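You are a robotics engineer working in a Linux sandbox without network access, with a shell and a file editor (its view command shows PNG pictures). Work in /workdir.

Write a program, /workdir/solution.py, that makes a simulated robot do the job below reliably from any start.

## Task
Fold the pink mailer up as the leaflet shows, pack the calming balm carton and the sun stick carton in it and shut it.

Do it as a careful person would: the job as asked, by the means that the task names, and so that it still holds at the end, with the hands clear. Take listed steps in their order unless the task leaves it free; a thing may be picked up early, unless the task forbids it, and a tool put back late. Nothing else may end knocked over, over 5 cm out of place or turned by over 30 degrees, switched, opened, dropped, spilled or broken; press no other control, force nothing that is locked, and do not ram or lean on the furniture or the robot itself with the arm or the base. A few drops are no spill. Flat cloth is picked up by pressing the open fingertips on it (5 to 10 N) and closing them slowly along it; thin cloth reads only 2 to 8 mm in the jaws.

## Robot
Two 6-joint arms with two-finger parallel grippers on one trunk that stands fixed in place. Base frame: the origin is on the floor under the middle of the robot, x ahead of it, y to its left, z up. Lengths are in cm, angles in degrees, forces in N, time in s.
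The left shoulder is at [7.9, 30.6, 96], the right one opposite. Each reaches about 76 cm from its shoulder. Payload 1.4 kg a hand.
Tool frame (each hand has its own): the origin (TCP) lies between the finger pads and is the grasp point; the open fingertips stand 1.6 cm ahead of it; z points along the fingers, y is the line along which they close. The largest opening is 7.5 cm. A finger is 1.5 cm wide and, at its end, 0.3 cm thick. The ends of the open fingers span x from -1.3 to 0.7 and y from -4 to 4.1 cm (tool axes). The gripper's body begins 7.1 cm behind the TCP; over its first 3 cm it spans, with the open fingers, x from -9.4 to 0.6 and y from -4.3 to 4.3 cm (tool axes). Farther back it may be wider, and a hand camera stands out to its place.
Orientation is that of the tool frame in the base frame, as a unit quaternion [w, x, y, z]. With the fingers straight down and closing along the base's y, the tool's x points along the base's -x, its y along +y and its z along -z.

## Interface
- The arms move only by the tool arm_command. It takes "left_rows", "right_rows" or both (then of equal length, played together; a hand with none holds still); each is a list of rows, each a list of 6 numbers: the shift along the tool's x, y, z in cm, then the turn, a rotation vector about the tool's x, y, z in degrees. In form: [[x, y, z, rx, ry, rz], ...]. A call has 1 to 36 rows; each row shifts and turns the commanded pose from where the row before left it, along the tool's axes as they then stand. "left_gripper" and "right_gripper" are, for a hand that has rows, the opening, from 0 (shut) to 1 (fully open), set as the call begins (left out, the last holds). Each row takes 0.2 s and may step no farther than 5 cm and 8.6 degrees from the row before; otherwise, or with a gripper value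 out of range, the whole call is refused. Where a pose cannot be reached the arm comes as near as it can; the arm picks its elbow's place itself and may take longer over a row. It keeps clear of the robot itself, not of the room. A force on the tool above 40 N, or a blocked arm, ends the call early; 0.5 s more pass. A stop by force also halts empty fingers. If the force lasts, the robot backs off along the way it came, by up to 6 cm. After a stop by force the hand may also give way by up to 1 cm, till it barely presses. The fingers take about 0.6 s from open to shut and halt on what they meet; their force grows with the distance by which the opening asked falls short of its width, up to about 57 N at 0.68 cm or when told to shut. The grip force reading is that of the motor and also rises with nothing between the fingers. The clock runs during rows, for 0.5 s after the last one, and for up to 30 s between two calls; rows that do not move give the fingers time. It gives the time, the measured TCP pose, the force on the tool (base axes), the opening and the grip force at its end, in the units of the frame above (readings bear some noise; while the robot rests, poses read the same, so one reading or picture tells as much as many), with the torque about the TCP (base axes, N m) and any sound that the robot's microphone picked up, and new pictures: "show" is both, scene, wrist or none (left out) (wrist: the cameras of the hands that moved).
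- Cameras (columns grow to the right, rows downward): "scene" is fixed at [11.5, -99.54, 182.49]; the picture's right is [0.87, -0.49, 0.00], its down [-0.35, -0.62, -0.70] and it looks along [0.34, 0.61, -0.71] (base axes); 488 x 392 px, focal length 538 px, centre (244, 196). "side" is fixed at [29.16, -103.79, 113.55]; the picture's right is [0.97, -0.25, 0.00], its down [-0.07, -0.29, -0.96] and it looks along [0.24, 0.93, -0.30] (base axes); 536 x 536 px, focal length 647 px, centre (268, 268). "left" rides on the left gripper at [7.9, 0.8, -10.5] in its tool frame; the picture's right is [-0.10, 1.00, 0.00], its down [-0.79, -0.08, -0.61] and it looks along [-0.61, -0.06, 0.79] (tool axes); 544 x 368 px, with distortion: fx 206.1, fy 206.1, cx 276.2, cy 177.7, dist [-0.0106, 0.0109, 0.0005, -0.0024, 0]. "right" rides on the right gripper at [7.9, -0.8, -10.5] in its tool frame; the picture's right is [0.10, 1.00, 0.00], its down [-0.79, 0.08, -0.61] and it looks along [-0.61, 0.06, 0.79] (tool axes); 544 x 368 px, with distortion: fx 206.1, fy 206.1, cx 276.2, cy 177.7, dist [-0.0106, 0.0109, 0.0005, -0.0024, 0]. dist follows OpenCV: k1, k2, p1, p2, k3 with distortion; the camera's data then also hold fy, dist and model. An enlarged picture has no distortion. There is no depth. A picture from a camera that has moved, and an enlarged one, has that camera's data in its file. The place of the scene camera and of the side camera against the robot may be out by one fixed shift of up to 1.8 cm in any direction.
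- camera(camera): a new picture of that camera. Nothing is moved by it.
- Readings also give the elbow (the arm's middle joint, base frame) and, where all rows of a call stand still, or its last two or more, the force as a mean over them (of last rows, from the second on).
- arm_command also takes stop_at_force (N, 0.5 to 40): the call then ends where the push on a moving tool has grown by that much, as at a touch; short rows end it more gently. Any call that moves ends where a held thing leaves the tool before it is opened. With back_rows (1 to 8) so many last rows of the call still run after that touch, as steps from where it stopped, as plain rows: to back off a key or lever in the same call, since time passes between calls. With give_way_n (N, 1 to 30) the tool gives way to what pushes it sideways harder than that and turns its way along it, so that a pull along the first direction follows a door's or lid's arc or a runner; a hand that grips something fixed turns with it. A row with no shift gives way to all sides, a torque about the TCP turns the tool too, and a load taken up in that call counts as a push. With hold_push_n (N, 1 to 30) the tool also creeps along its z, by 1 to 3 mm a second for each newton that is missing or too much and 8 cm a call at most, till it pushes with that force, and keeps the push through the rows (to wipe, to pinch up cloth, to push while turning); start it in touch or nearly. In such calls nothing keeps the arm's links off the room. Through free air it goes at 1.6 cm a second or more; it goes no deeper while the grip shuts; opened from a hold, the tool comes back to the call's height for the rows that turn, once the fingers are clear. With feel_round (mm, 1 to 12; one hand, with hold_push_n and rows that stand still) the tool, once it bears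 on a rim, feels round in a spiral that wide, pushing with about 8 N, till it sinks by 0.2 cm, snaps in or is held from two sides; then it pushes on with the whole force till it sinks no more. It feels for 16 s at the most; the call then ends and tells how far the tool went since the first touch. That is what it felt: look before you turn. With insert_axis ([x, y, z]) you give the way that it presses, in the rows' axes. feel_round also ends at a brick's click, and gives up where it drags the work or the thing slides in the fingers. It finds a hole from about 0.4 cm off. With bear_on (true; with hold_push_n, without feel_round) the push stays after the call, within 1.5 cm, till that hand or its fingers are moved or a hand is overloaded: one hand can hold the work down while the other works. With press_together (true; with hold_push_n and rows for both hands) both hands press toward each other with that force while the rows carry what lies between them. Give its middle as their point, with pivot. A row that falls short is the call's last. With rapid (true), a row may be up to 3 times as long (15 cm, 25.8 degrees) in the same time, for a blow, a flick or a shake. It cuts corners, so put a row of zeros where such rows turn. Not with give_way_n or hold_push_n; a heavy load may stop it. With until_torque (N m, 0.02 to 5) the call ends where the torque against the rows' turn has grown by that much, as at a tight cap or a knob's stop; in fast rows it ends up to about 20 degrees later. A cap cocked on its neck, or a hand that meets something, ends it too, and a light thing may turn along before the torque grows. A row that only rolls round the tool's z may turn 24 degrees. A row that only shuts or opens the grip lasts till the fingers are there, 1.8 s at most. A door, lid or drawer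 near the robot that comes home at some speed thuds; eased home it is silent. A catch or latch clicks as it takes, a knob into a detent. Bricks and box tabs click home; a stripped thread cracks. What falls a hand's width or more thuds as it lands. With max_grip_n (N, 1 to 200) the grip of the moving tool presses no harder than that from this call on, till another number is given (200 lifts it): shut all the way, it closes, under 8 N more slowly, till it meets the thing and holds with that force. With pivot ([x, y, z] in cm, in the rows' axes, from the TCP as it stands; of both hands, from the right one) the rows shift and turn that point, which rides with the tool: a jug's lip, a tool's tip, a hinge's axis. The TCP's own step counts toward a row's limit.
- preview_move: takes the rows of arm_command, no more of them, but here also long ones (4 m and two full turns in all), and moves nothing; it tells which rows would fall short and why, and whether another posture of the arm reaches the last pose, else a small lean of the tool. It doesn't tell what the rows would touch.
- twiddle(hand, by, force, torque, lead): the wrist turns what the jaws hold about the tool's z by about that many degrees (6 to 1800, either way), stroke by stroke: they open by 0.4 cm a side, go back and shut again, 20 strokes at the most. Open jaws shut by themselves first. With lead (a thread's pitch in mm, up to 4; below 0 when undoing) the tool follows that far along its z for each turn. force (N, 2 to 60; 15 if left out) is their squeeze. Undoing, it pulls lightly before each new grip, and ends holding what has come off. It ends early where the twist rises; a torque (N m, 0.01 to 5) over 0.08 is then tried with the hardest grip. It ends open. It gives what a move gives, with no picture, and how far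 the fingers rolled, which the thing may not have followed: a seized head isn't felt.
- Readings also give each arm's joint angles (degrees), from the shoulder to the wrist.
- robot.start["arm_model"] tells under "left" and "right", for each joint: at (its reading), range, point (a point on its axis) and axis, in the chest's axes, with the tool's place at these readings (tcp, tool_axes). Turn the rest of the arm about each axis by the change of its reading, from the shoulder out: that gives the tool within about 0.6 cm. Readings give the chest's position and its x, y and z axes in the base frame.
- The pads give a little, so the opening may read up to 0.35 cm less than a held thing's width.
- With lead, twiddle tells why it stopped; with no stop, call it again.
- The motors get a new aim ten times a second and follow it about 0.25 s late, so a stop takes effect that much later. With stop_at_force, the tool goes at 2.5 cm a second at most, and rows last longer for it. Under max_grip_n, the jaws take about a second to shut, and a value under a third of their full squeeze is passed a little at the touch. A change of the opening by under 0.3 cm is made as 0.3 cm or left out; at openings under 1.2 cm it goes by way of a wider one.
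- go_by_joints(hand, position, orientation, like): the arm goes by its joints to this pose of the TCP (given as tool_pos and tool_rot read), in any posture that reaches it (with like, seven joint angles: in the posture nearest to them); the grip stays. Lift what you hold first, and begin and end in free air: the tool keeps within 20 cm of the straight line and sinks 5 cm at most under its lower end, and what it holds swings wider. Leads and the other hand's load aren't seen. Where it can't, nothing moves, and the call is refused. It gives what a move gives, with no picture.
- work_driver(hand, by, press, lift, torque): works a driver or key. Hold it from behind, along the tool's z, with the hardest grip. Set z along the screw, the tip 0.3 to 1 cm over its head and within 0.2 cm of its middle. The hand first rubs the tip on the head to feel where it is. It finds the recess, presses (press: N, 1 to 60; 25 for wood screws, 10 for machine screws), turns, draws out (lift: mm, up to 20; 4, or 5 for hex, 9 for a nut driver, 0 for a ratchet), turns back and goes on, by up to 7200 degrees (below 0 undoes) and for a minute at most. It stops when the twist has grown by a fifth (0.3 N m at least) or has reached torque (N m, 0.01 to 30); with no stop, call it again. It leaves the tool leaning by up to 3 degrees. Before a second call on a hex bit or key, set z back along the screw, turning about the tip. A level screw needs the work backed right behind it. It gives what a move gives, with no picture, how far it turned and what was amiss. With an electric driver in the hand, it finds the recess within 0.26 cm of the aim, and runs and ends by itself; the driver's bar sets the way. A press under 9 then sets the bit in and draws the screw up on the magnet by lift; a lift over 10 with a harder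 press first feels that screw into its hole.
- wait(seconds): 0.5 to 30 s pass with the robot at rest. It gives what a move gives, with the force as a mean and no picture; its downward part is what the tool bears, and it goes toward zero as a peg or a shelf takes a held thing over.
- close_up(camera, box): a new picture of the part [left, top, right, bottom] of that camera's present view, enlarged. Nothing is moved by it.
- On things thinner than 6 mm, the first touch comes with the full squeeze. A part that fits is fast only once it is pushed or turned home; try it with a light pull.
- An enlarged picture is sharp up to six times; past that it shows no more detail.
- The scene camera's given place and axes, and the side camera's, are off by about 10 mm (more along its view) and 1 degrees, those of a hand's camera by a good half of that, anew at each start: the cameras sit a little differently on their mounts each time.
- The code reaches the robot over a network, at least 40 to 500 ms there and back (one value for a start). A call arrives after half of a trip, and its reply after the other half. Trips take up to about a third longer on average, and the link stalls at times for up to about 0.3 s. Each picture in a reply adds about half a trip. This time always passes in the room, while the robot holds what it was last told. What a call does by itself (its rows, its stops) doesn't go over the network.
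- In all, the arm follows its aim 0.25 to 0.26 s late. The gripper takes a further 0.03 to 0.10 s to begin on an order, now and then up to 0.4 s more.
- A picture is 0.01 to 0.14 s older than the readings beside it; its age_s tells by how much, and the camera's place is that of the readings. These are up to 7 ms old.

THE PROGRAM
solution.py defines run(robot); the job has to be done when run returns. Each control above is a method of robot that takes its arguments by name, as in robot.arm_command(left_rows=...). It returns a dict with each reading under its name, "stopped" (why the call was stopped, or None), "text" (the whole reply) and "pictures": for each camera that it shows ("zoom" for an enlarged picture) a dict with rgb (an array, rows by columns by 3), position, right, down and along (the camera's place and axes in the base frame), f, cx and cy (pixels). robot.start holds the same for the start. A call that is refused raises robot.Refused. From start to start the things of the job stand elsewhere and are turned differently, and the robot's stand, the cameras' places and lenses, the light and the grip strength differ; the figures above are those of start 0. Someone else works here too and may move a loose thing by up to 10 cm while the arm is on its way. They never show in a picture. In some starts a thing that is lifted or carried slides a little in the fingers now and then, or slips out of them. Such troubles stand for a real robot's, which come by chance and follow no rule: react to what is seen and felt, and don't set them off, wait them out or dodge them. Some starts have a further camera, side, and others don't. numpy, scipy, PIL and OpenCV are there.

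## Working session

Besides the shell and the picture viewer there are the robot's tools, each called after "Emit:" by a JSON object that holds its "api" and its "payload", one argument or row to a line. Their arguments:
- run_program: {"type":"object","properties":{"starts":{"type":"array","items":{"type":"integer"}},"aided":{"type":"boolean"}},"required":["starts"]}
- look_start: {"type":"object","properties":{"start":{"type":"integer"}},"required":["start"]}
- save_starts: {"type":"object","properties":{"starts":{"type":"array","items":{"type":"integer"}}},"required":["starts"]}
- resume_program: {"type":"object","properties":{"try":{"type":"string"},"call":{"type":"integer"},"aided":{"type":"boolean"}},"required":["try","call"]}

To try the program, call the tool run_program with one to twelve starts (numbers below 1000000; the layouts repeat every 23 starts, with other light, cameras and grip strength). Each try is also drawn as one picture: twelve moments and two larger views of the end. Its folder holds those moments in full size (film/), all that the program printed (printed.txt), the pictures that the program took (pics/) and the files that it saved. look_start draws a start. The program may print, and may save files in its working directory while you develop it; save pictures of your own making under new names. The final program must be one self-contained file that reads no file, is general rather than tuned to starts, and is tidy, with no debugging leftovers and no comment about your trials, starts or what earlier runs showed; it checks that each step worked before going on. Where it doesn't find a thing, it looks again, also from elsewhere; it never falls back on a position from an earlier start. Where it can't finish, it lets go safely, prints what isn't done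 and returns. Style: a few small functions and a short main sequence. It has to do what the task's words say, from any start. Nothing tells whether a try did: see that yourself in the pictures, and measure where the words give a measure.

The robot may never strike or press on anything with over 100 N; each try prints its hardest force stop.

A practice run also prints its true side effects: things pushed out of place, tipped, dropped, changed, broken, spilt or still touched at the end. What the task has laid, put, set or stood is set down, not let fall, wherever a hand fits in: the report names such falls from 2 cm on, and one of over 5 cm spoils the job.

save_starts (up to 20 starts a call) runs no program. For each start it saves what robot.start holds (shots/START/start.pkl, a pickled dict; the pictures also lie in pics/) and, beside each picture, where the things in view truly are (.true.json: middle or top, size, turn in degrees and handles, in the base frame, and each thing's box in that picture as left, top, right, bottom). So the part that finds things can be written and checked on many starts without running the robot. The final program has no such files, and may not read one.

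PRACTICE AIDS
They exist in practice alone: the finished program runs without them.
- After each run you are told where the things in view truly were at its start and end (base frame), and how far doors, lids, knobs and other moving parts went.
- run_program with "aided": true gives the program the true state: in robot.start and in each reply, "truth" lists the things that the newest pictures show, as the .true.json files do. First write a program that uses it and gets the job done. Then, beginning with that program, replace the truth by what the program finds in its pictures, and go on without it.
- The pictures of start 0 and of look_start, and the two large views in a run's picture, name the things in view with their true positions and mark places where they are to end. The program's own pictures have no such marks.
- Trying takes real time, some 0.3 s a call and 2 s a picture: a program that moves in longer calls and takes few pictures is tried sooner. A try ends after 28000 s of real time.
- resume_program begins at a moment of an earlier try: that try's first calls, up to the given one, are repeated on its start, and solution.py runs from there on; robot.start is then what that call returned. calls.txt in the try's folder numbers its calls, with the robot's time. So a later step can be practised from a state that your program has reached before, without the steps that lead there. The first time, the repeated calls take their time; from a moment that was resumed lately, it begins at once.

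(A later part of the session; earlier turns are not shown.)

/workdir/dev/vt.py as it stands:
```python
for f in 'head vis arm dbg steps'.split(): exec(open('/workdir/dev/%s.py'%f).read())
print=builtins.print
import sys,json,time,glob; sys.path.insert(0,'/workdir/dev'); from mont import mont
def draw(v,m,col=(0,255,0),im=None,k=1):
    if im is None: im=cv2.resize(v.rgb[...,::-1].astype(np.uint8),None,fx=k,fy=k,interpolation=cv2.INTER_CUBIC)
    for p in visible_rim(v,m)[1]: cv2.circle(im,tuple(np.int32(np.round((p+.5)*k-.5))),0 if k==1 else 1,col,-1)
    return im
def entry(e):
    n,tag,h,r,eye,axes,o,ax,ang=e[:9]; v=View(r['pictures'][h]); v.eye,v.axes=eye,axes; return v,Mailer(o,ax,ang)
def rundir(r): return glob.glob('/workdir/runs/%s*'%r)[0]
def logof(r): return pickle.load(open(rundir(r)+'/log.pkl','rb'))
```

```bash
cd /workdir; cat dev/vis.py; cat dev/dbg.py dev/rl.sh dev/b.py dev/lv.py
```

```text
# ---------------------------------------------------------------- the blank
# Mailer frame: origin on the table under the base's middle, x to its right, y toward the lid.
HALF = 0.15                                             # half the board's thickness


def both_halves(half):
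    return half + [(-x, y) for x, y in half[::-1]]


def blank_panels():
    """name: (parent, a point on the crease, direction away from it, outline as it lies flat)"""
    panels = {
        'base': (None, (0, 0), (0, 1), both_halves([(8.83, -5.65), (8.83, 5.65)])),
        'front': ('base', (0, -5.65), (0, -1), both_halves(
            [(8.48, -5.65), (8.48, -11.85), (1.05, -11.85), (.85, -11.25), (.35, -10.85)])),
        'back': ('base', (0, 5.65), (0, 1), both_halves([(8.48, 5.65), (8.48, 11.95)])),
        'lid': ('back', (0, 11.95), (0, 1), both_halves([(7.72, 11.95), (7.72, 22.91)])),
        'tuck': ('lid', (0, 22.91), (0, 1), both_halves(
            [(7.2, 22.91), (7.2, 26.25), (6.9, 27.4), (6.05, 28.25), (4.9, 28.55)]))}
    ear = [(8.48, 6), (13.35, 6), (13.7, 6.35), (13.7, 10.2), (11.15, 11.6), (8.48, 11.75)]
    tab = [(21.85, 1.8), (22.15, 1.95), (22.15, 4.05), (21.85, 4.2), (21.85, 5.13), (15.82, 5.42)]
    for side, s in (('right ', 1), ('left ', -1)):
        for name, parent, x, outline in (
                ('wing', 'lid', 7.72, [(7.72, 12.25), (9.2, 12.65), (10.2, 13.3), (11.3, 14.4),
                                       (13.05, 16.9), (13.05, 20.4), (7.72, 22.25)]),
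                ('back ear', 'back', 8.48, ear),
                ('front ear', 'front', 8.48, [(x, -y) for x, y in ear]),
                ('outer', 'base', 8.83, [(8.83, -5.83), (15.13, -5.83), (15.13, 5.83), (8.83, 5.83)]),
                ('top', side + 'outer', 15.13, [(15.13, -5.42), (15.82, -5.42), (15.82, 5.42), (15.13, 5.42)]),
                ('inner', side + 'top', 15.82, tab + [(x, -y) for x, y in tab[::-1]])):
            panels[side + name] = (parent, (s * x, 0), (s, 0), [(s * u, v) for u, v in outline])
    return panels


PANELS = blank_panels()
NAMES = list(PANELS)
SLOTS = [[(s * 7.92, e * 1.8), (s * 8.4, e * 1.8), (s * 8.4, e * 4.17), (s * 7.92, e * 4.17)]
         for s in (1, -1) for e in (1, -1)]


def panel_at(xy, chart=[]):
    """Index of the panel at these points of the flat blank, -1 beside it."""
    if not chart:
        chart.append(np.full((1200, 1200), -1, np.int16))
        for i, outline in [*enumerate(p[3] for p in PANELS.values()), *((-1, s) for s in SLOTS)]:
            cv2.fillPoly(chart[0], [np.int32(np.round((A(outline) + 30) * 20))], i)
    cell = np.clip(np.round((xy + 30) * 20), 0, 1199).astype(int)
    return chart[0][cell[..., 1], cell[..., 0]]


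def rim_points():
    """Points along all outlines: place, outward direction, panel, panel beyond it (or -1)."""
    found = []
    for i, outline in [*enumerate(p[3] for p in PANELS.values()), *((0, s) for s in SLOTS)]:
        for a, b in zip(A(outline), np.roll(outline, -1, 0)):
            length = norm(b - a)
            out = A([b[1] - a[1], a[0] - b[0]]) / length
            for t in (np.arange(round(length / .5)) + .5) / max(round(length / .5), 1):
                p = a + t * (b - a)
                out = out if panel_at(p - .1 * out) == i else -out
                found.append([*p, *out, i, panel_at(p + .1 * out)])
    found = A(found)
    return found[:, :2], found[:, 2:4], found[:, 4].astype(int), found[:, 5].astype(int)


def face_points():
    """Points spread over all panels, a little off the rim, and their panels."""
    grid = np.mgrid[-21:21.1:1.4, -11.2:28:1.4].reshape(2, -1).T
    inside = np.min([panel_at(grid + d) for d in ((0, 0), (.4, .4), (.4, -.4), (-.4, .4), (-.4, -.4))], 0) >= 0
    return grid[inside], panel_at(grid[inside])


RIM, RIM_OUT, RIM_OF, RIM_NEXT = rim_points()
FACE, FACE_OF = face_points()


def carries(a, b):
    return b is not None and (a == b or carries(a, PANELS[b][0]))


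CARRIES = {a: A([carries(a, b) for b in NAMES]) for a in NAMES}


class Mailer:
    """Pose of the base and angle of each crease."""

    def __init__(self, origin, axes, angles=()):
        self.origin, self.axes = A(origin, float), A(axes)
        self.angles = {**dict.fromkeys(NAMES, 0.), **dict(angles)}

    def bent(self, angles=()):
        return Mailer(self.origin, self.axes, {**self.angles, **dict(angles)})

    def frames(self):
        """Per panel: the rotation and shift that take its flat mid-plane into the room."""
        turn, shift = [self.axes], [self.origin + HALF * self.axes[:, 2]]
        for name in NAMES[1:]:
            parent, at, (u, v), _ = PANELS[name]
            k, at, c, s = NAMES.index(parent), A([*at, 0]), cos(self.angles[name]), sin(self.angles[name])
            bend = A([[v * v + c * u * u, 0, -s * u], [0, u * u + c * v * v, -s * v], [s * u, s * v, c]])
            turn.append(turn[k] @ bend)
            shift.append(shift[k] + turn[k] @ (at - bend @ at))
        return A(turn), A(shift)

    def faces(self):
        turn, shift = self.frames()
        return np.einsum('nij,nj->ni', turn[FACE_OF][:, :, :2], FACE) + shift[FACE_OF]


# ---------------------------------------------------------------- pictures
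class View:
    """A picture without distortion, with its camera and its colour classes."""

    def __init__(self, picture):
        rgb, self.f, self.c = picture['rgb'], picture['f'], A([picture['cx'], picture['cy']])
        self.eye = A(picture['position'], float)
        self.axes = A([picture['right'], picture['down'], picture['along']])
        if picture.get('dist') is not None:
            lens = A([[self.f, 0, self.c[0]], [0, picture['fy'], self.c[1]], [0, 0, 1]])
            ideal = A([[self.f, 0, self.c[0]], [0, self.f, self.c[1]], [0, 0, 1]])
            rgb = cv2.undistort(rgb, lens, A(picture['dist']), None, ideal)
        self.rgb = cv2.GaussianBlur(rgb.astype(np.float32), (0, 0), .7)
        r, g, b = np.log(self.rgb + 8).transpose(2, 0, 1)
        self.red, self.blue, self.bright = r - g, b - g, self.rgb.max(2)
        self.known = cv2.dilate(np.uint8(self.bright > 55), np.ones((5, 5)))
        self.known = cv2.erode(self.known, np.ones((9, 9)), borderValue=0).astype(np.float32)
        ramp = lambda v, a, b: np.clip((v - a) / (b - a), 0, 1)
        self.pink = ramp(self.red, .12, .22) * ramp(self.blue, -.3, -.08) * ramp(self.bright, 45, 70)
        self.vote = np.float32(self.bright > 55) * (2 * self.pink - 1)
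        self.colour = np.dstack([.6 * r, 1.5 * self.red, 1.5 * self.blue])

    def project(self, points):
        q = (points - self.eye) @ self.axes.T
        return self.c + self.f * q[..., :2] / np.maximum(q[..., 2:], .5)

    def on_level(self, px, z):
        ray = np.append((px - self.c) / self.f, 1) @ self.axes
        return self.eye + ray * (z - self.eye[2]) / min(ray[2], -1e-3)

    def sample(self, layer, px):
        px = px.astype(np.float32)
        return cv2.remap(layer, px[..., 0], px[..., 1], cv2.INTER_LINEAR)


def visible_rim(view, mailer):
    """The mailer's edges that the camera can see: points, pixels, outward pixel directions, panels,
    and whether they stand out against the room."""
    turn, shift = mailer.frames()
    eye = np.einsum('kij,ki->kj', turn, view.eye - shift)
    face = np.sign(eye[:, 2])
    pts = np.einsum('nij,nj->ni', turn[RIM_OF][:, :, :2], RIM) + shift[RIM_OF]
    out = np.einsum('nij,nj->ni', turn[RIM_OF][:, :, :2], RIM_OUT)
    up = turn[RIM_OF][:, :, 2] * face[RIM_OF, None]
    along, ray, cut = np.cross(up, out), pts - view.eye, RIM_NEXT < 0
    across = np.cross(ray, along)
    across *= np.sign((across * out).sum(1, keepdims=True)) / norm(across, axis=1, keepdims=True)
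    pts = pts + HALF * np.where(cut[:, None], up, across)
    keep = cut | ((face[RIM_OF] != face[RIM_NEXT]) & (face[RIM_OF] < 0))
    keep &= (np.abs((up * ray).sum(1)) > .12 * norm(ray, axis=1)) & (ray @ view.axes[2] > 2)
    pts, along, across, of, nxt = pts[keep], along[keep], across[keep], RIM_OF[keep], RIM_NEXT[keep]
    local = np.einsum('kij,nki->nkj', turn, pts[:, None] - shift)
    t = (eye[:, 2] - HALF * face) / (eye[:, 2] - local[..., 2] + 1e-9)
    hit = panel_at(eye[:, :2] + np.clip(t, 0, 4)[..., None] * (local[..., :2] - eye[:, :2]))
    own = (of[:, None] == np.arange(len(NAMES))) | (nxt[:, None] == np.arange(len(NAMES)))
    in_line = (t > 0) & (hit == np.arange(len(NAMES))) & ~own
    px = view.project(pts)
    normal = (view.project(pts + .1 * along) - px) @ A([[0, 1], [-1, 0]])
    normal *= np.sign((normal * (view.project(pts + .1 * across) - px)).sum(1, keepdims=True))
    normal /= norm(normal, axis=1, keepdims=True) + 1e-9
    keep = ~(in_line & (t < .99)).any(1) & (view.sample(view.known, px[None])[0] > .9)
    return pts[keep], px[keep], normal[keep], of[keep], ~in_line.any(1)[keep]


def edge_strength(view, px, normal, reach):
    """How much each offset along the normals looks like the end of a pink face."""
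    line = px[:, None] + np.arange(-reach - 2, reach + 3)[:, None] * normal[:, None]
    colour, pink, known = (view.sample(v, line) for v in (view.colour, view.pink, view.known))
    step = norm(colour[:, 3:-1] - colour[:, 1:-3], axis=2) + .5 * (pink[:, 1:-3] - pink[:, 3:-1])
    return np.clip(step, 0, None) * pink[:, :-4] * known[:, 2:-2]


def fit(view, guess, free=(), reaches=(14, 9, 6, 4, 2, 2), doubt=(1.5, 4.)):
    """Draws the model onto the picture's edges; gives it and the share of its rim that was found."""
    m, moved = guess.bent(), np.zeros(6 + len(free))
    prior = 1 / A([doubt[0]] * 3 + [np.radians(doubt[1])] * 3 + [np.radians(12)] * len(free)) ** 2
    for reach in np.repeat(reaches, 2):
        pts, px, normal, of, clear = visible_rim(view, m)
        if len(pts) < 20:
            return guess, 0.
        offsets = np.arange(-reach - 1, reach + 2)
        strength = edge_strength(view, px, normal, reach + 1)
        best = 1 + (strength * np.exp(-.5 * (offsets / reach) ** 2))[:, 1:-1].argmax(1)
        lo, top, hi = (strength[np.arange(len(pts)), best + k] for k in (-1, 0, 1))
        miss = offsets[best] + np.clip(.5 * (hi - lo) / np.maximum(2 * top - lo - hi, 1e-3), -.5, .5)
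        q = (pts - view.eye) @ view.axes.T
        grad = np.c_[normal, -(normal * q[:, :2]).sum(1) / q[:, 2]] * (view.f / q[:, 2:]) @ view.axes
        columns = [grad, np.cross(pts - m.origin, grad)]
        turn, shift = m.frames()
        for name in free:
            k, (_, at, (u, v), _) = NAMES.index(name), PANELS[name]
            lever = np.cross(pts - shift[k] - turn[k] @ [*at, 0], grad)
            columns.append((lever @ (turn[k] @ [v, -u, 0]) * CARRIES[name][of])[:, None])
        J, step = np.hstack(columns), np.zeros(len(moved))
        for _ in range(4):
            w = np.clip(top / .5, 0, 1) ** 2 / (1 + ((miss - J @ step) / (.3 + reach / 4)) ** 2) ** 2 / 4
            step = np.linalg.solve(J.T * w @ J + np.diag(prior), J.T * w @ miss - prior * moved)
        moved += step
        m = Mailer(m.origin + step[:3], rv(np.degrees(step[3:6])) @ m.axes, m.angles)
        for name, d in zip(free, np.degrees(step[6:])):
            m.angles[name] += d
    if m.axes[2, 2] < cos(13) or abs(m.origin[2] - TABLE) > 4:
        return guess, 0.
    return m, np.average((top > .15) & (np.abs(miss) < 1.3), weights=clear + .1)


def locate(view, guess, free=()):
    """The best of several fits, begun at the guess and a little to each side of it."""
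    guesses = [Mailer(guess.origin + 1.3 * way, guess.axes, guess.angles) for way in (0, *view.axes[:2], *-view.axes[:2])]
    return max((fit(view, m, free, doubt=(1., 2.)) for m in guesses), key=lambda found: agreement(view, found[0]))


def search(view, mailer, spread, turns):
    """The mailer shifted and turned on the table to where it covers the most pink."""
    shifts = np.mgrid[-spread:spread + 1:2, -spread:spread + 1:2, :1].reshape(3, -1).T
    shape = mailer.faces() - mailer.origin
    votes = A([view.sample(view.vote, view.project(mailer.origin + shifts[:, None] + shape @ Rz(a).T)).sum(1)
               for a in turns])
    fits = [fit(view, Mailer(mailer.origin + shifts[votes[i].argmax()], Rz(turns[i]) @ mailer.axes, mailer.angles),
                reaches=(20, 14, 9, 6, 4, 2, 2)) for i in np.argsort(-votes.max(1))[:4]]
    return max(fits, key=lambda found: agreement(view, found[0]))


def agreement(view, mailer):
    """How well the model's edges and its silhouette match the picture; edges that coincide count once."""
    _, px, normal, *_ = visible_rim(view, mailer)
    edges = np.minimum(edge_strength(view, px, normal, 1).max(1), .5) - .15 if len(px) else 0
    _, spot, shared = np.unique(np.int32(px / 4) @ [1, 1000], return_inverse=True, return_counts=True)
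    silhouette = np.zeros(view.vote.shape, np.uint8)
    for (*_, outline), turn, shift in zip(PANELS.values(), *mailer.frames()):
        cv2.fillPoly(silhouette, [np.int32(np.round(view.project(A(outline) @ turn[:, :2].T + shift)))], 1)
    return np.sum(edges / shared[spot]) + view.vote[silhouette > 0].sum() / 100


CARTONS = {'calming balm': A([4.2, 9., 1.9]), 'sun stick': A([3.6, 7.5, 1.9])}


def carton_pixels(view, name):
    """The clearest patch of this carton's colour: teal for the balm, orange for the sun stick."""
    mask = clear = view.red < -.35
    if name == 'sun stick':
        wood = (view.blue < -.3) & (view.red > .1) & (view.bright > 60)
        red, blue = (np.median(v[wood]) if wood.any() else 0 for v in (view.red, view.blue))
        mask, clear = (view.red > red + .2) & (view.blue < -.25), view.blue < blue - .15
    mask = cv2.morphologyEx(np.uint8(mask & (view.bright > 40)), cv2.MORPH_OPEN, np.ones((2, 2)), anchor=(0, 0))
    count, patches = cv2.connectedComponents(cv2.dilate(mask, np.ones((5, 5))))
    sizes = np.bincount(patches[(mask > 0) & clear], minlength=count)
    return np.argwhere((patches == sizes.argmax()) & (mask > 0))[:, ::-1] if sizes.max() > 25 else None


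def find_carton(view, name, floor=TABLE):
    """A carton's pose on a level floor, and by how much its outline misses the picture's."""
    pixels = carton_pixels(view, name)
    if pixels is None:
        return None, np.inf
    corners = (np.mgrid[:2, :2, :2].reshape(3, -1).T - [.5, .5, 0]) * CARTONS[name]
    ways = A([cos(np.arange(0, 360, 15)), sin(np.arange(0, 360, 15))])
    middle, extent = view.on_level(pixels.mean(0), floor + 1.3), (pixels @ ways).max(0)

    def miss(v):
        outline = (view.project([*v[:2], floor] + corners @ Rz(v[2]).T) @ ways).max(0)
        return (outline - extent) * norm(middle - view.eye) / view.f
    best = min((least_squares(miss, [*middle[:2], a], loss='soft_l1', f_scale=.2) for a in (0, 60, 120)),
               key=lambda result: result.cost)
    return Mailer([*best.x[:2], floor], Rz(best.x[2])), norm(best.fun) / 5


def fingertips(view, expected):
    """Pixels of the tips of the open fingers, which stand dark against the table."""
    found = []
    for u, v in expected:
        cols, rows = np.meshgrid(np.arange(u - 40, u + 40, .25), np.arange(v - 40, v + 50, .25))
        patch = view.sample(view.bright, np.dstack([cols, rows]))
        dark, light = np.percentile(patch, [5, 70])
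        _, blobs = cv2.connectedComponents(np.uint8(patch < .6 * dark + .4 * light))
        finger = blobs == np.bincount(blobs[-1], minlength=2)[1:].argmax() + 1
        if not finger.any() or finger[0].any():
            return None
        top = np.flatnonzero(finger.any(1))[0]
        found.append([cols[top:top + 16][finger[top:top + 16]].mean(), rows[top, 0]])
    return A(found)


def eye_from_tips(view, tips, pixels):
    """Where the camera must be to see these points at these pixels."""
    rays = np.c_[(pixels - view.c) / view.f, np.ones(len(tips))] @ view.axes
    across = [np.eye(3) - np.outer(r, r) / (r @ r) for r in rays]
    return np.linalg.solve(sum(across), sum(a @ t for a, t in zip(across, tips)))

import pickle,sys,traceback
np.set_printoptions(precision=1, suppress=True, linewidth=200)
LOG=[]; SEEN={}; SNAPS={}; COUNT={}; VERB=[0]; RESUME=None; STOP=None; BASE=0
SH={'front wall':'F','back wall':'B','lid':'L','tuck flap':'T'}
ORDER='F B L T lG rG lFE rFE lBE rBE lO lW lI rO rW rI'.split()
LONG={'F':'front','B':'back','L':'lid','T':'tuck'}
for s,n in(('l','left '),('r','right ')): LONG.update({s+k:n+v for k,v in dict(G='wing',FE='front ear',BE='back ear',O='outer',W='top',I='inner').items()})
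SHORT={v:k for k,v in LONG.items()}
def short(n):
    n=n[12:]
    if n in SH: return SH[n]
    s,r=n.split(' ',1); return s[0]+{'front ear':'FE','back ear':'BE','outer wall':'O','wall top':'W','inner wall':'I','lid wing':'G'}[r]
def thing(r,n):
    t=[t for t in r.get('truth') or [] if t['name']==n]; return t[0] if t else None
def now(r): return {short(t['name']):t['now'] for t in r.get('truth') or [] if 'now' in t}
def state(r):
    d=now(r); m=thing(r,'pink mailer'); o=''
    if m:
        k=(*m['centre'][:2],m['yaw'],m.get('tilt') or 0)
        if np.abs(A(k)-SEEN.get('m',0)).max()>.45: o='M%.1f,%.1f y%.0f t%.0f '%k; SEEN['m']=k
    o+=' '.join('%s=%.0f'%(k,d[k]) for k in ORDER if k in d and abs(d[k]-SEEN.get(k,0))>1.5)
    SEEN.update({k:v for k,v in d.items() if abs(v-SEEN.get(k,0))>1.5}); return '# '+o if o else ''
class Spy:
    def __init__(s,r): s.r=r; s.start=r.start; s.Refused=r.Refused; s.n=BASE; s.pic=r.start; s.angles={LONG[k]:v for k,v in now(r.start).items()}
    def __getattr__(s,k):
        def f(**a):
            r=getattr(s.r,k)(**a); s.n+=1; t=r.get('text','')
            if r.get('pictures'): s.pic=r; s.angles.update({LONG[k]:v for k,v in now(r).items()})
            bad=[l[:5]+l[l.find('('):] for l in t.split('\n') if 'out of reach' in l]
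            if r.get('stopped') or bad: print('  !!',s.n,where_from(),(r.get('stopped') or '')[:100],bad)
            for l in t.split('\n'):
                if 'sound' in l or 'hear' in l or 'click' in l: print('  ~',s.n,l[:120])
            return r
        return f
def where_from():
    return [f.name for f in traceback.extract_stack() if f.name not in('f','where_from','move','look','looked','gauge','gauged','trace','traced','peek','view')][-1]
def log(h,tag,view,m): LOG.append((h.cell.robot.n,tag,h.name,{**h.cell.robot.pic,'text':''},view.eye,view.axes,m.origin,m.axes,dict(m.angles),dict(h.cell.robot.angles)))
def looked(h,view,seen,q):
    r=h.cell.robot; tag=where_from(); log(h,tag,view,seen); st=state(r.pic); t=thing(r.pic,'pink mailer')
    dev=(norm(seen.origin-h.cell.mailer.origin),np.degrees(np.arccos(min(seen.axes[2,2],1))))
    wrong=' '.join('%s~%.0f'%(SHORT[k],seen.angles[k]) for k in r.angles if abs(r.angles[k]-seen.angles[k])>9)
    if st or q<.65 or VERB[0] or dev[1]>2.5: print(r.n,tag,h.name[0],'q%.2f d%.1f,%.0f'%(q,*dev),wrong,st)
def gauged(h,names): print('   gauge',*['%s %.0f(%.0f)'%(SHORT[n],h.cell.mailer.angles[n],h.cell.robot.angles.get(n,999)) for n in names])
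def traced(h,i,way,lead):
    if VERB[0]>1 or (VERB[0] and i==len(way)-1): peek(h,'t%d'%i,way[i][2],'want %s lead %s'%(A(way[i][0]),lead))
def peek(h,tag='',point=TIP,more='',scene=False):
    c=h.cell; v=h.view(); g=c.mailer.bent(c.robot.angles); m,q=fit(v,g,doubt=(1.,2.)); p,R=h.true(); log(h,tag,v,m)
    k=c.mailer.axes.T@c.frame().axes; at=(p+R@(A(point)*[1,h.side,1])-m.origin)@m.axes@k*[h.side,1,1]
    print(c.robot.n,tag,h.name[0],at,more,'F',(h.force()@c.frame().axes*[h.side,1,1]).round().astype(int),state(c.robot.pic))
    if scene: c.robot.camera(camera=scene if isinstance(scene,str) else 'scene')
def allnow(c,tag=''):
    d={}
    for cam in ('scene','left','right'): d.update(now(c.robot.camera(camera=cam)))
    print(c.robot.n,tag,'t=%.0f'%c.reading['time'],' '.join('%s=%.0f'%(k,d[k]) for k in ORDER if k in d and abs(d[k])>1.5),state(c.robot.pic)[:22])
def dump(): pickle.dump(LOG,open('log.pkl','wb')); pickle.dump(SNAPS,open('snap.pkl','wb'))
class Halt(BaseException): pass
import builtins; TEXT=[]; BRIEF=[]; MAXFAIL=3
def print(*a): TEXT.append(' '.join(map(str,a)))
def failed(c,step,t):
    BRIEF.append('%s@%d:%s'%(step.__name__,c.robot.n,str(t)[:45])); print('  FAILED',[(f.name,f.lineno) for f in traceback.extract_tb(t.__traceback__)][1:]); allnow(c)
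    if len(BRIEF)>=MAXFAIL: raise Halt
def checkpoint(c,step,sub=0):
    """True: skip this step (it lies before the resume point)."""
    global RESUME
    if sub: key='%s.%d'%(step.__name__,COUNT['close_side'])
    else: COUNT[step.__name__]=k=COUNT.get(step.__name__,0)+1; key='%s.%d'%(step.__name__,k)
    if not RESUME:
        while key in SNAPS: key+='+'
    if RESUME:
        c.mailer=ROOM; name,_,num=RESUME['key'].rstrip('+').partition('.')
        if key=='close_side.'+num and name in('hold','fold_ears','raise_side','roll_side','latch_side'): return False
        if key!=RESUME['key'].rstrip('+'): return True
        s=RESUME; RESUME=None; c.reading=s['reading']; c.mailer=s['mailer'] and Mailer(*s['mailer']); c.robot.angles=s['angles']; SEEN.update(s['seen'])
        for h in c.hands: h.__dict__.update(s[h.name])
    m=c.mailer; SNAPS[key]=dict(key=key,n=c.robot.n,reading={k:v for k,v in c.reading.items() if k.startswith(('left_','right_','time'))},mailer=m and (m.origin,m.axes,dict(m.angles)),angles=dict(c.robot.angles),seen=dict(SEEN),
        **{h.name:{k:(list(v) if isinstance(v,list) else v) for k,v in h.__dict__.items() if k!='cell'} for h in c.hands})
    print('==',key,c.robot.n,'t%.0f'%c.reading['time'])
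    if key==STOP: raise Halt
def substep(f):
    def g(h,*a):
        if sys._getframe(1).f_code.co_name=='close_side' and checkpoint(h.cell,f,1): return
        return f(h,*a)
    return g
def debugged(main):
    for n in ('hold','fold_ears','raise_side','roll_side','latch_side'): globals()[n]=substep(globals()[n])
    def run(robot):
        try: main(Spy(robot))
        except Halt: pass
        except Exception: print(*[(f.name,f.lineno) for f in traceback.extract_tb(sys.exc_info()[2])][2:],repr(sys.exc_info()[1])[:200])
        finally:
            dump(); open('log.txt','w').write('\n'.join(TEXT)+'\n')
            builtins.print(*(TEXT if VERB[0] else BRIEF+TEXT[-2:]),sep='\n')
    return run
def saw_carton(h,name,view,c,miss,lean,pitch):
    t=thing(h.cell.robot.pic,name+' carton'); log(h,'carton',view,h.cell.mailer)
    if not(t and c): return print(h.cell.robot.n,name,'miss',miss)
    e=(c.origin[:2]-t['centre'][:2],wrap(heading(c.axes)-t['yaw'],180))
    if miss>.3 or abs(e[1])>4 or norm(e[0])>1 or VERB[0]: print(h.cell.robot.n,name[:3],'miss %.2f err'%miss,e[0],'%.0f'%e[1],(lean,pitch))
def pk(hand,tag):
    R=hand.cell.frame().axes.T@hand.true()[1]
    peek(hand,tag,CROSSBAR,'w%.2f g%.0f p%.0f r%.0f'%(hand.width(),hand.squeeze(),np.degrees(np.arctan2(R[1,2],-R[2,2])),np.degrees(np.arcsin(R[2,1]))))
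#!/bin/bash
# rl.sh RUN FROM TO : compact log
sed -n "/== $2/,/== $3/p" /workdir/runs/$1/log.txt | grep -v -e ' e90 ' -e ' e160 ' -e ' lifted ' -e ' under ' | sed 's/; the commanded.*//; s/  */ /g' | cut -c1-${4:-150}
# python3 dev/b.py [final] [stop=key] [from=RUN/key] [verb=n] [extra=file]
import sys,glob,pickle,re
o=dict((a+'=').split('=')[:2] for a in sys.argv[1:]); rd=lambda f:open('/workdir/dev/%s.py'%f).read()
if 'final' in o:
    s=''.join(map(rd,('doc','head','vis','arm','steps'))); s=''.join(l for l in s.splitlines(True) if not l.rstrip().endswith('#D'))
else:
    s=''.join(map(rd,('head','vis','arm','dbg','steps')))+(rd(o['extra']) if 'extra' in o else '')+'\nrun=debugged(run); STOP=%r; VERB[0]=%s\n'%(o.get('stop'),o.get('verb',0))
    if 'from' in o:
        run,key,*new=o['from'].split('/'); d=glob.glob('/workdir/runs/%s*'%run)[0]; snap=pickle.load(open(d+'/snap.pkl','rb'))[key]; snap['key']=(new or [key])[0]
        s+='RESUME=pickle.loads(%r); BASE=RESUME["n"]\n'%pickle.dumps(snap); print('resume',d.split('/')[-1],snap['n'])
open('/workdir/solution.py','w').write(s); exec(s,{}); print(s.count('\n'),'lines')
# python3 dev/lv.py [+] RUN:n ... -> m0.png
exec(open('/workdir/dev/vt.py').read())
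ims=[]
for a in sys.argv[1:]:
    if ':' not in a: continue
    r,n=a.split(':')
    for e in logof(r):
        if str(e[0]) in n.split(','):
            v,m=entry(e); im=draw(v,m) if '+' in sys.argv else v.rgb[...,::-1].astype(np.uint8).copy(); cv2.putText(im,'%d %s'%e[:2],(4,16),0,.6,(0,255,255),2); ims.append(im)
mont(ims,'/workdir/m0.png',min(3,len(ims)),.8 if len(ims)>2 else 1)
```

```bash
cd /workdir; dev/rl.sh 110_start80 close_side.1 xxx 190 | head -120
```

```text
== close_side.1 182 t281
== hold.1 182 t281
184 hold l q0.91 d1.0,2 lBE~-57 # B=88
 gauge F 73(74) L -32(-32)
191 held l [ 3.5 -5.7 4.1] F [ 0 -1 10] # M41.3,-0.1 y-92 t0 F=90 B=86
== fold_ears.1 191 t298
 gauge B 86(86) L -30(-32) rBE -46(-42) rFE -1(-0)
201 see_side r q0.94 d0.1,0 lBE~-57 # rBE=91
 gauge B 81(82) L -30(-33) rBE 91(91) rFE -0(-0)
209 see_side r q0.92 d0.0,0 lBE~-57 # rFE=90
 gauge B 81(82) L -30(-33) rBE 91(91) rFE 90(90)
== raise_side.1 209 t330
220 raise_side r q0.73 d1.5,2 lBE~-57 # M41.0,0.9 y-91 t0 rO=79 rW=4 rI=3
 gauge rO 80(79) rW 6(4)
== roll_side.1 220 t345
== latch_side.1 231 t358
236 pinched r [ 8.5 -4.4 8.2] w0.87 g29 p48 r0 F [ 0 0 -2] # rO=90 rW=68 rI=112
239 eased r [ 8.3 -4.2 7.9] w0.96 g2 p49 r-0 F [ 1 -1 3] # rW=65 rI=114
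253 pressed 14 r [ 8.5 -3.8 7.3] w1.05 g6 p48 r-2 F [ 5 -9 28] # M40.7,0.6 y-89 t0 B=91 lBE=-13 rW=70 rI=110
255 rocked r [ 8.4 -3.7 7.3] w1.17 g12 p48 r-5 F [ 5 -10 26] 
257 rocked r [ 8.2 -3.8 7.3] w1.29 g22 p48 r-7 F [ 5 -9 26] 
259 opened r [ 6.9 -3.7 7.1] w4.17 g0 p49 r-7 F [-3 -4 17] # rO=88 rI=85
262 seated r [ 7.1 -3.8 6.3] w4.20 g2 p48 r-9 F [-2 -9 29] # rW=78 rI=79
267 pinched r [ 8.6 -3.9 7.8] w0.90 g18 p48 r-0 F [-1 1 -2] # rO=90 rW=69 rI=111
270 eased r [ 8.3 -3.7 7.6] w1.02 g1 p49 r0 F [ 0 -1 2] 
284 pressed 16 r [ 8.6 -3.6 7.3] w1.11 g6 p48 r-2 F [ 5 -10 31] # M40.6,0.6 y-90 t0 
286 rocked r [ 8.4 -3.6 7.3] w1.20 g20 p47 r-5 F [ 6 -11 32] # rW=82 rI=99
288 rocked r [ 8. -4.2 6.7] w1.32 g22 p48 r-8 F [ 6 -11 28] # rW=92 rI=88
290 opened r [ 6.8 -3.5 6.9] w4.20 g0 p49 r-7 F [-3 -4 19] # M40.7,0.6 y-89 t0 rW=95 rI=86
293 seated r [ 7.1 -3.8 6. ] w4.23 g1 p48 r-10 F [-2 -7 30] 
298 pinched r [ 8.3 -3.9 7.8] w0.93 g13 p48 r-0 F [ 0 1 -2] # M40.7,0.5 y-90 t0 rW=93 rI=87
301 eased r [ 8.3 -3.9 7.4] w1.02 g0 p48 r-0 F [ 1 -1 0] 
315 pressed 18 r [ 8.4 -4.1 7.3] w0.87 g45 p49 r-2 F [ 5 -13 28] # M41.1,0.7 y-88 t0 
317 rocked r [ 8. -3.2 6.6] w0.93 g47 p49 r-3 F [ 5 -10 26] # M41.4,0.9 y-87 t0 
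319 rocked r [ 7.8 -3.2 6.4] w0.99 g50 p49 r-4 F [ 10 -12 27] 
321 opened r [ 6.6 -4. 6.9] w4.14 g0 p50 r-5 F [-5 -1 15] # rI=85
324 seated r [ 6.8 -3.4 5.8] w4.20 g1 p49 r-9 F [-2 -7 31] # rW=95
329 pinched r [ 8.8 -4.4 8. ] w0.93 g18 p48 r-0 F [ 0 1 -3] # M41.3,0.7 y-89 t0 
332 eased r [ 8.5 -4.6 7.4] w1.02 g2 p48 r-0 F [1 0 0] # rW=92 rI=87
346 pressed 17 r [ 8.5 -4.4 7. ] w1.05 g7 p47 r-3 F [ 5 -9 30] 
348 rocked r [ 8.3 -4.2 6.9] w1.23 g16 p47 r-6 F [ 6 -10 30] # rW=94
350 rocked r [ 8.2 -4.1 6.9] w1.32 g28 p47 r-8 F [ 6 -12 29] 
352 opened r [ 6.8 -3.8 6.6] w4.20 g0 p48 r-7 F [-4 -5 19] # M41.1,0.6 y-88 t0 rI=85
355 seated r [ 7.1 -4. 5.9] w4.26 g2 p48 r-11 F [ -3 -11 33] 
 !! 356 latch_side stopped in row 2 (right hand): the force on the tool passed its limit at 48 N (the readings are from []
close_side: stopped in row 2 (right hand): the force on the tool passed its limit at 48 N (the readings are from after the stop)
 FAILED [('close_side', 1197), ('g', 677), ('latch_side', 1176), ('move', 495), ('move', 397)]
359 t=589 F=90 B=91 rFE=90 lBE=-12 rBE=90 rO=90 rW=94 rI=86 # M41.5,0.5 y-89 t1 F=
 astray right [ 0.3 -0.1 -0.8] [ 0.3 2.4 -0.7]
370 find_mailer l q0.70 d0.6,1 rW~40 rI~68 rO~52 # M41.4,0.1 y-88 t0 
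== hold.1+ 370 t604
 gauge F 90(90) L -30(-32)
379 held l [ 3.7 -5.6 3.4] F [ 1 -2 9] # M41.1,-0.1 y-91 t0 
== raise_side.1+ 379 t622
== roll_side.1+ 380 t626
== latch_side.1+ 391 t639
396 pinched r [ 8.6 -3.8 8.9] w0.99 g10 p48 r1 F [-1 1 -1] # M41.1,-0.2 y-92 t0 rI=87
 !! 398 ease_pinch stopped in row 2 (right hand): the held thing left the tool
400 eased r [ 8.1 -3.6 8. ] w1.02 g6 p48 r1 F [-1 1 0] # rW=91 rI=89
 !! 405 right_back_wall stopped in row 3 (right hand): the held thing left the tool
415 pressed 22 r [ 8.5 -4.1 5.5] w1.08 g8 p46 r-1 F [ 3 -8 28] # M41.2,-0.5 y-91 t0 lBE=-11 rW=94 rI=87
417 rocked r [ 8.3 -4.1 5.5] w1.29 g21 p46 r-4 F [ 5 -9 29] 
419 rocked r [ 8.1 -4. 5.4] w1.38 g33 p46 r-5 F [ 6 -9 31] 
421 opened r [ 7. -3.9 5.7] w4.14 g0 p47 r-5 F [-7 -1 19] # rI=85
424 seated r [ 7. -4.2 4.9] w4.20 g1 p47 r-10 F [-4 -6 34] # rW=95
429 pinched r [ 8.2 -4.2 8.8] w0.96 g14 p48 r1 F [-1 1 -2] 
432 eased r [ 8.3 -4. 8.6] w1.02 g5 p48 r1 F [0 1 1] # rW=93 rI=88
 !! 438 right_back_wall stopped in row 1 (right hand): the held thing left the tool
447 pressed 23 r [ 8.5 -4.2 5.5] w1.11 g8 p46 r-2 F [ 4 -6 31] # M41.3,-0.7 y-90 t0 
449 rocked r [ 8.4 -4.1 5.4] w1.29 g26 p46 r-4 F [ 6 -10 31] 
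451 rocked r [ 8.3 -4.1 5.4] w1.44 g34 p46 r-6 F [ 6 -12 34] 
453 opened r [ 7. -3.8 5.8] w4.20 g0 p48 r-6 F [-6 -3 20] # rW=95 rI=85
459 seated r [ 7.3 -4.2 4.8] w4.26 g1 p47 r-11 F [-4 -9 35] 
464 pinched r [ 8.2 -4.3 8.9] w0.99 g15 p48 r0 F [ 1 1 -2] # rI=87
467 eased r [ 8.3 -3.7 8. ] w1.05 g4 p48 r-0 F [ 1 -1 0] # M41.3,-0.9 y-91 t0 rW=93
482 pressed 23 r [ 8.5 -4.2 5.4] w1.17 g11 p47 r-2 F [ 6 -9 33] # M41.3,-0.9 y-90 t0 
484 rocked r [ 8.5 -4.1 5.4] w1.32 g26 p46 r-5 F [ 6 -10 29] 
486 rocked r [ 8.4 -4.1 5.3] w1.50 g35 p46 r-7 F [ 8 -12 34] 
488 opened r [ 7.4 -4. 5.5] w4.17 g0 p47 r-7 F [-6 -2 21] # rW=95 rI=85
491 seated r [ 7.5 -4.2 4.9] w4.20 g1 p48 r-10 F [-5 -6 34] 
496 pinched r [ 8.2 -4.4 8.7] w0.99 g14 p48 r-0 F [ 2 1 -1] 
499 eased r [ 8.3 -3.7 8. ] w1.05 g4 p49 r-0 F [1 1 2] # rW=93 rI=88
515 pressed 23 r [ 8.7 -4.2 5.5] w1.17 g15 p46 r-2 F [ 5 -9 32] 
517 rocked r [ 8.5 -4.2 5.4] w1.35 g32 p46 r-5 F [ 7 -10 32] 
519 rocked r [ 8. -4.3 5.4] w1.41 g36 p46 r-6 F [ 8 -11 34] 
521 opened r [ 7.4 -4.1 5.6] w4.20 g0 p48 r-7 F [-5 -1 20] # rW=95 rI=85
524 seated r [ 7.5 -4.4 4.9] w4.23 g1 p47 r-10 F [-4 -9 32] 
close_side: the side wall is not locked
 FAILED [('close_side', 1200)]
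532 t=891 F=91 B=91 L=-32 T=20 rFE=90 rBE=90 rO=90 rW=95 rI=85 
== hold.1++ 542 t902
 gauge F 90(91) L -29(-32)
551 held l [ 3.5 -5.6 3.7] F [ 1 -2 10] # M41.3,-0.2 y-91 t0 
== raise_side.1++ 551 t919
== roll_side.1++ 552 t924
== latch_side.1++ 563 t936
568 pinched r [ 8. -3.7 8.6] w1.02 g12 p48 r1 F [-2 0 -3] # rI=87
 !! 570 ease_pinch stopped in row 2 (right hand): the held thing left the tool
572 eased r [ 8.4 -3.4 8.2] w0.87 g47 p48 r3 F [0 0 1] # M41.6,-0.2 y-90 t0 rW=91 rI=89
575 eased r [ 8.2 -4.1 8.9] w1.08 g6 p48 r0 F [1 0 1] # M41.5,-0.3 y-91 t0 
578 eased r [ 8.2 -4.2 8.8] w1.08 g6 p49 r0 F [ 1 -1 1] # rW=89 rI=92
581 eased r [ 7.9 -4.1 8.4] w1.11 g7 p48 r0 F [-1 0 0] 
596 pressed 22 r [ 8.4 -4.2 5.3] w1.17 g10 p47 r-1 F [ 4 -5 26] # M41.4,-0.7 y-89 t0 
598 rocked r [ 8.4 -4.1 5.1] w1.35 g28 p47 r-4 F [ 5 -9 27] 
600 rocked r [ 8.2 -4.1 5. ] w1.44 g33 p47 r-5 F [ 6 -8 28] # rW=91 rI=90
602 opened r [ 7.3 -3.8 5.3] w4.11 g0 p48 r-7 F [-5 0 16] 
605 seated r [ 7.5 -4.2 4.5] w4.14 g0 p48 r-10 F [-1 -8 31] # rW=95 rI=86
610 pinched r [ 8.3 -3.8 8.2] w1.05 g12 p48 r-0 F [ 0 0 -3] # M41.5,-0.9 y-90 t0 
613 eased r [ 8.3 -3.7 8.1] w1.11 g10 p48 r-1 F [1 0 0] # rW=93 rI=88
616 eased r [ 8.2 -3.6 7.9] w1.02 g20 p48 r0 F [ 1 -1 1] # M41.6,-0.8 y-89 t0 
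 !! 618 ease_pinch stopped in row 3 (right hand): the held thing left the tool
620 eased r [ 8.3 -3.6 7.9] w0.90 g46 p48 r2 F [3 0 1] # M41.8,-0.8 y-90 t0 rW=90 rI=91
 !! 622 ease_pinch stopped in row 3 (right hand): the held thing left the tool
624 eased r [ 8.3 -3.7 7.7] w0.90 g46 p48 r2 F [2 0 2] # M41.9,-0.7 y-89 t1 rW=87 rI=93
639 pressed 18 r [ 8. -4.2 6.8] w0.93 g47 p48 r1 F [ 6 -12 28] # M41.8,-0.2 y-88 t0 
641 rocked r [ 7.8 -3.9 7. ] w1.02 g51 p48 r-1 F [ 8 -10 28] # M42.2,0.1 y-87 t0 
643 rocked r [ 7.4 -3.4 6.3] w1.35 g29 p50 r-5 F [ 3 -7 23] # rW=89 rI=91
645 opened r [ 7.6 -3.9 5.5] w4.14 g0 p48 r-7 F [-4 -1 11] # M42.2,-0.1 y-88 t0 rW=95 rI=85
648 seated r [ 7.8 -4.2 4.7] w4.17 g1 p47 r-11 F [-1 -5 30] 
653 pinched r [ 8.4 -4.1 8.2] w0.99 g12 p48 r1 F [ 0 0 -2] # M42.0,-0.3 y-89 t0 rI=87
```

```bash
cd /workdir; dev/rl.sh 110_start84 crease_front.1 xxx 190; echo ------; dev/rl.sh 110_start83 raise_tuck.1 face_robot.1 190
```

```text
== crease_front.1 63 t100
81 see_flap l q0.71 d0.4,1 # F=11
 gauge F 13(11)
93 see_flap l q0.77 d0.3,1 # F=28
 gauge F 29(28)
104 over l [ 2.9 -3.3 4. ] 7 F [ 3 -1 2] # F=128
107 see_flap l q0.79 d0.2,0 # F=70
 gauge F 71(70)
== raise_tuck.1 108 t164
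128 see_flap r q0.71 d0.8,1 # T=18
 gauge T 16(18)
== crease_back.1 129 t197
166 over r [ 0.1 -1.9 1.9] 10 F [-4 1 9] # M40.5,4.9 y-180 t0 B=67 L=142 T=-110 lG=-14 rG=-14
169 crease_back l q0.58 d0.4,0 L~-18 T~19 # M40.3,4.3 y-180 t0 B=37 L=88 T=-61 lG=-1 rG=-1
 gauge B 39(37) L -18(88) T 19(-61) lBE -7(0) rBE -1(0)
172 t=258 F=70 B=37 L=88 T=-61 
crease_back: the back wall does not stay up
 FAILED [('crease_back', 955)]
175 t=258 F=70 B=37 L=88 T=-61 
185 find_mailer r q0.16 d0.5,2 L~-18 T~19 
187 pin l q0.64 d0.7,1 L~-18 T~19 
 !! 195 crease_back stopped in row 6 (right hand): the force on the tool passed its limit at 40 N (the readings are from []
crease_back: stopped in row 6 (right hand): the force on the tool passed its limit at 40 N (the readings are from after the stop)
 FAILED [('crease_back', 943), ('move', 495), ('move', 397)]
198 t=288 F=70 B=37 L=88 T=-61 
 astray left [ 0. -0.4 -0.3] [-1.5 -1.6 0.2]
212 find_mailer r q0.23 d0.4,1 L~-18 T~19 # M40.5,5.0 y-180 t0 F=66
214 pin l q0.46 d1.5,1 L~-18 T~19 
 !! 219 slide_under stopped in row 8 (right hand): the force on the tool passed its limit at 40 N (the readings are from []
crease_back: stopped in row 8 (right hand): the force on the tool passed its limit at 40 N (the readings are from after the stop)
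 FAILED [('crease_back', 942), ('slide_under', 894), ('move', 495), ('move', 397)]
222 t=318 F=66 B=36 L=88 T=-61 
------
== raise_tuck.1 102 t189
121 see_flap l q0.85 d2.1,3 # T=8
 gauge T 5(8)
133 see_flap l q0.83 d1.7,2 # T=28
 gauge T 27(28)
== crease_back.1 134 t249
167 over l [ 1.7 -2.6 2.2] 8 F [20 -4 26] # M39.8,-5.8 y4 t0 F=72 B=145 L=-37 lBE=-24 rBE=-24
170 crease_back r q0.94 d0.9,1 rBE~-12 # B=83 L=-16 T=21 lBE=-11
 gauge B 82(83) L -15(-16) T 21(21) lBE -12(-11) rBE -12(-24)
173 t=319 F=72 B=83 L=-16 T=21 lBE=-11 
crease_back: the back wall does not stay up
 FAILED [('crease_back', 955)]
176 t=319 F=72 B=83 L=-16 T=21 lBE=-11 
188 pin r q0.87 d0.5,0 # rBE=-11
212 over l [ 0.6 -2.4 1. ] 10 F [12 -3 24] # B=160 L=-60 rG=-7 lBE=-76 rBE=-76
215 crease_back r q0.95 d0.3,1 rBE~-39 # B=92 L=-32 rG=-1 lBE=-43
 gauge B 91(92) L -32(-32) T 23(22) lBE -43(-43) rBE -39(-76)
218 t=403 F=72 B=92 L=-32 T=22 lBE=-43 
== face_robot.1 218 t403
```

```bash
cd /workdir; ls runs/110_start80 | head -20; grep -c . runs/110_start80/calls.txt; sed -n 283,290p runs/110_start80/calls.txt | cut -c1-200; for s in 79 81 82 83 85 86 87 88; do echo "== $s"; grep -e '  ~' -e ' pressed ' -e ' rocked ' -e ' seated ' -e '== latch' runs/110_start$s/log.txt | sed 's/\[[^]]*\]//g; s/  */ /g; s/M[0-9.,-]* y[-0-9]* t[0-9]*//' | cut -c1-70 | tr '\n' '|' | cut -c1-1100; echo; done
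```

```text
calls.txt
film
film.png
log.pkl
log.txt
pics
printed.txt
snap.pkl
solution.py
739
283 465.5 s arm_command
284 465.6 s camera
285 467.6 s arm_command
286 467.8 s camera
287 469.0 s arm_command
288 469.2 s camera
289 470.6 s arm_command
290 470.8 s camera
== 79
== latch_side.1 250 t380| ~ 274 heard: click, click|277 pressed 17 r w0.99 g9 p48 r-1 F #  F=88 B=91 lBE=-11 rW=92 rI=88|281 seated r w4.20 g0 p49 r-2 F |== latch_side.2 340 t525| ~ 353 heard: click, click|356 pressed 18 l w1.01 g3 p48 r3 F #  lW=91 lI=89|360 seated l w4.22 g0 p48 r3 F |

== 81
== latch_side.1 234 t357|255 pressed 12 r w1.01 g4 p48 r-2 F # B=91 lBE=-10 rW=71 rI=108| ~ 256 heard: click, click|257 rocked r w0.98 g3 p49 r-5 F #  rW=92 rI=88|261 seated r w4.24 g3 p48 r-5 F |== latch_side.2 318 t491|334 pressed 17 l w1.04 g8 p47 r3 F |336 rocked l w1.16 g14 p47 r6 F |338 rocked l w1.28 g22 p47 r8 F # lFE=91 lBE=91|343 seated l w4.20 g1 p48 r11 F | ~ 352 heard: click, click|355 pressed 18 l w1.01 g4 p47 r4 F # lW=91 lI=89|359 seated l w4.20 g0 p48 r4 F |

== 82
== latch_side.1 211 t326| ~ 231 heard: click, click|233 pressed 16 r w0.97 g2 p48 r-2 F #  B=91 lBE=-13 rW=90 rI=90|237 seated r w4.17 g0 p48 r-4 F # rBE=90|== latch_side.2 294 t462| ~ 318 heard: click, click|321 pressed 14 l w1.05 g4 p48 r2 F # lW=93 lI=88|

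== 83
== latch_side.1 277 t529| ~ 297 heard: click, click|299 pressed 16 r w0.99 g8 p49 r-3 F #  B=90 lBE=-10 rW=88 rI=92|303 seated r w4.18 g0 p48 r-3 F # rW=91|== latch_side.2 359 t699| ~ 369 heard: click, click|374 pressed 10 l w1.07 g6 p49 r1 F # lW=93 lI=87|378 seated l w4.21 g2 p50 r3 F |

== 85
== latch_side.1 233 t365| ~ 256 heard: click, click|259 pressed 16 r w1.09 g9 p48 r-1 F #  F=87 B=91 lBE=-10 rW=94 rI=86|263 seated r w4.21 g0 p49 r-2 F |== latch_side.2 321 t513| ~ 335 heard: click, click|338 pressed 17 l w1.04 g6 p48 r4 F # lW=88 lI=92|342 seated l w4.16 g0 p48 r5 F |

== 86
== latch_side.1 248 t374|270 pressed 16 r w0.96 g4 p48 r-2 F #  B=91 lBE=-12 rW=68 rI=112|272 rocked r w0.93 g46 p48 r-4 F |274 rocked r w0.93 g47 p48 r-5 F #  |279 seated r w4.22 g2 p50 r-9 F # rW=78 rI=76| ~ 301 heard: click, click|303 pressed 17 r w1.02 g3 p46 r-3 F #  rW=91 rI=89|308 seated r w4.22 g0 p47 r-4 F |== latch_side.2 366 t579|382 pressed 17 l w1.09 g10 p48 r2 F | ~ 383 heard: click, click|384 rocked l w1.22 g16 p48 r5 F # lW=87 lI=94|388 seated l w4.22 g0 p49 r4 F # lW=95 lI=85|

== 87
== latch_side.1 225 t328| ~ 252 heard: click, click|254 pressed 15 r w0.98 g2 p48 r-3 F #  B=91 lBE=-15 rW=90 rI=90|258 seated r w4.20 g1 p48 r-4 F # rW=92|== latch_side.2 322 t489| ~ 338 heard: click, click|341 pressed 14 l w1.05 g8 p49 r1 F # lW=93 lI=87|345 seated l w4.27 g0 p49 r2 F |

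== 88
== latch_side.1 255 t370| ~ 279 heard: click, click|282 pressed 17 r w0.99 g10 p48 r-1 F #  B=91 lBE=-10 rW=93 rI=88|286 seated r w4.21 g0 p49 r-3 F |== latch_side.2 347 t510| ~ 369 heard: click, click|377 pressed 15 l w1.06 g10 p48 r5 F # lW=88 lI=92|381 seated l w4.19 g1 p49 r5 F |
```

```bash
cd /workdir; for s in 79 81; do echo "=== $s"; dev/rl.sh 110_start$s pack.1 pack.2 170; done; python3 dev/lv.py + 110_start84:128,131,166,169; grep -n -e ' pin ' -e 'peel' runs/110_start84/log.txt | head; sed -n 129,167p runs/110_start84/calls.txt | cut -c1-110
```

```text
=== 79
== pack.1 368 t567
 astray left [ 0.3 0.2 -0.3] [0.5 1.1 0.8]
 !! 382 put_in stopped in row 19 (left hand): the held thing left the tool
pack: the calming balm carton is not in the hand
 FAILED [('pack', 1245), ('put_in', 1214), ('check_held', 790)]
386 t=593 F=91 B=90 L=-32 lFE=90 lBE=90 lO=90 lW=92 lI=87 rO=90 rW=94 rI=86 
 packed at [-17.8 -2.4] 4203
410 cal miss 0.48 err [-0.4 0. ] -2 (0, 25)
 in hand [ 0. -0.5 0. ] 0.48154041803013553 4.03
412 set l [2.9 0.3 2.3] F [ 1 -2 7] 
 packed at [-2.9 -0.1] 2551
== pack.2 417 t638
=== 81
== pack.1 367 t561
374 cal miss 0.10 err [ 1. -0.] 1 (0, 25)
 !! 380 put_in stopped in row 1 (left hand): the held thing left the tool
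pack: the calming balm carton is not in the hand
 FAILED [('pack', 1245), ('put_in', 1214), ('check_held', 790)]
384 t=585 F=91 B=89 L=-32 lFE=90 lBE=90 lO=90 lW=92 lI=87 rO=90 rW=91 rI=88 
401 cal miss 0.09 err [ 1.2 -0.2] 2 (0, 25)
 in hand [ 0. -0.4 0. ] 0.09718875778664166 4.1
410 set l [ 3. -0. 1.1] F [ 1 -1 1] 
 packed at [-2.7 -0.1] 2241
== pack.2 415 t631
35:187 pin l q0.64 d0.7,1 L~-18 T~19 
42:214 pin l q0.46 d1.5,1 L~-18 T~19 
129 197.1 s arm_command
130 198.2 s arm_command
131 198.3 s camera
132 200.4 s arm_command
133 201.9 s arm_command
134 203.4 s arm_command
135 204.7 s arm_command
136 206.1 s arm_command
137 207.8 s arm_command
138 211.3 s arm_command
139 213.1 s arm_command
140 214.0 s arm_command
141 214.9 s arm_command
142 215.8 s arm_command
143 216.8 s arm_command
144 217.7 s arm_command
145 218.6 s arm_command
146 219.5 s arm_command
147 220.3 s arm_command
148 221.2 s arm_command
149 222.1 s arm_command
150 223.0 s arm_command
151 223.8 s arm_command
152 224.7 s arm_command
153 225.8 s arm_command
154 226.7 s arm_command
155 227.5 s arm_command
156 228.6 s arm_command
157 229.5 s arm_command
158 230.4 s arm_command
159 231.2 s arm_command
160 232.1 s arm_command
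161 233.0 s arm_command
162 233.9 s arm_command
163 234.8 s arm_command
164 235.6 s arm_command
165 248.3 s wait
166 248.5 s camera
167 254.1 s arm_command
```

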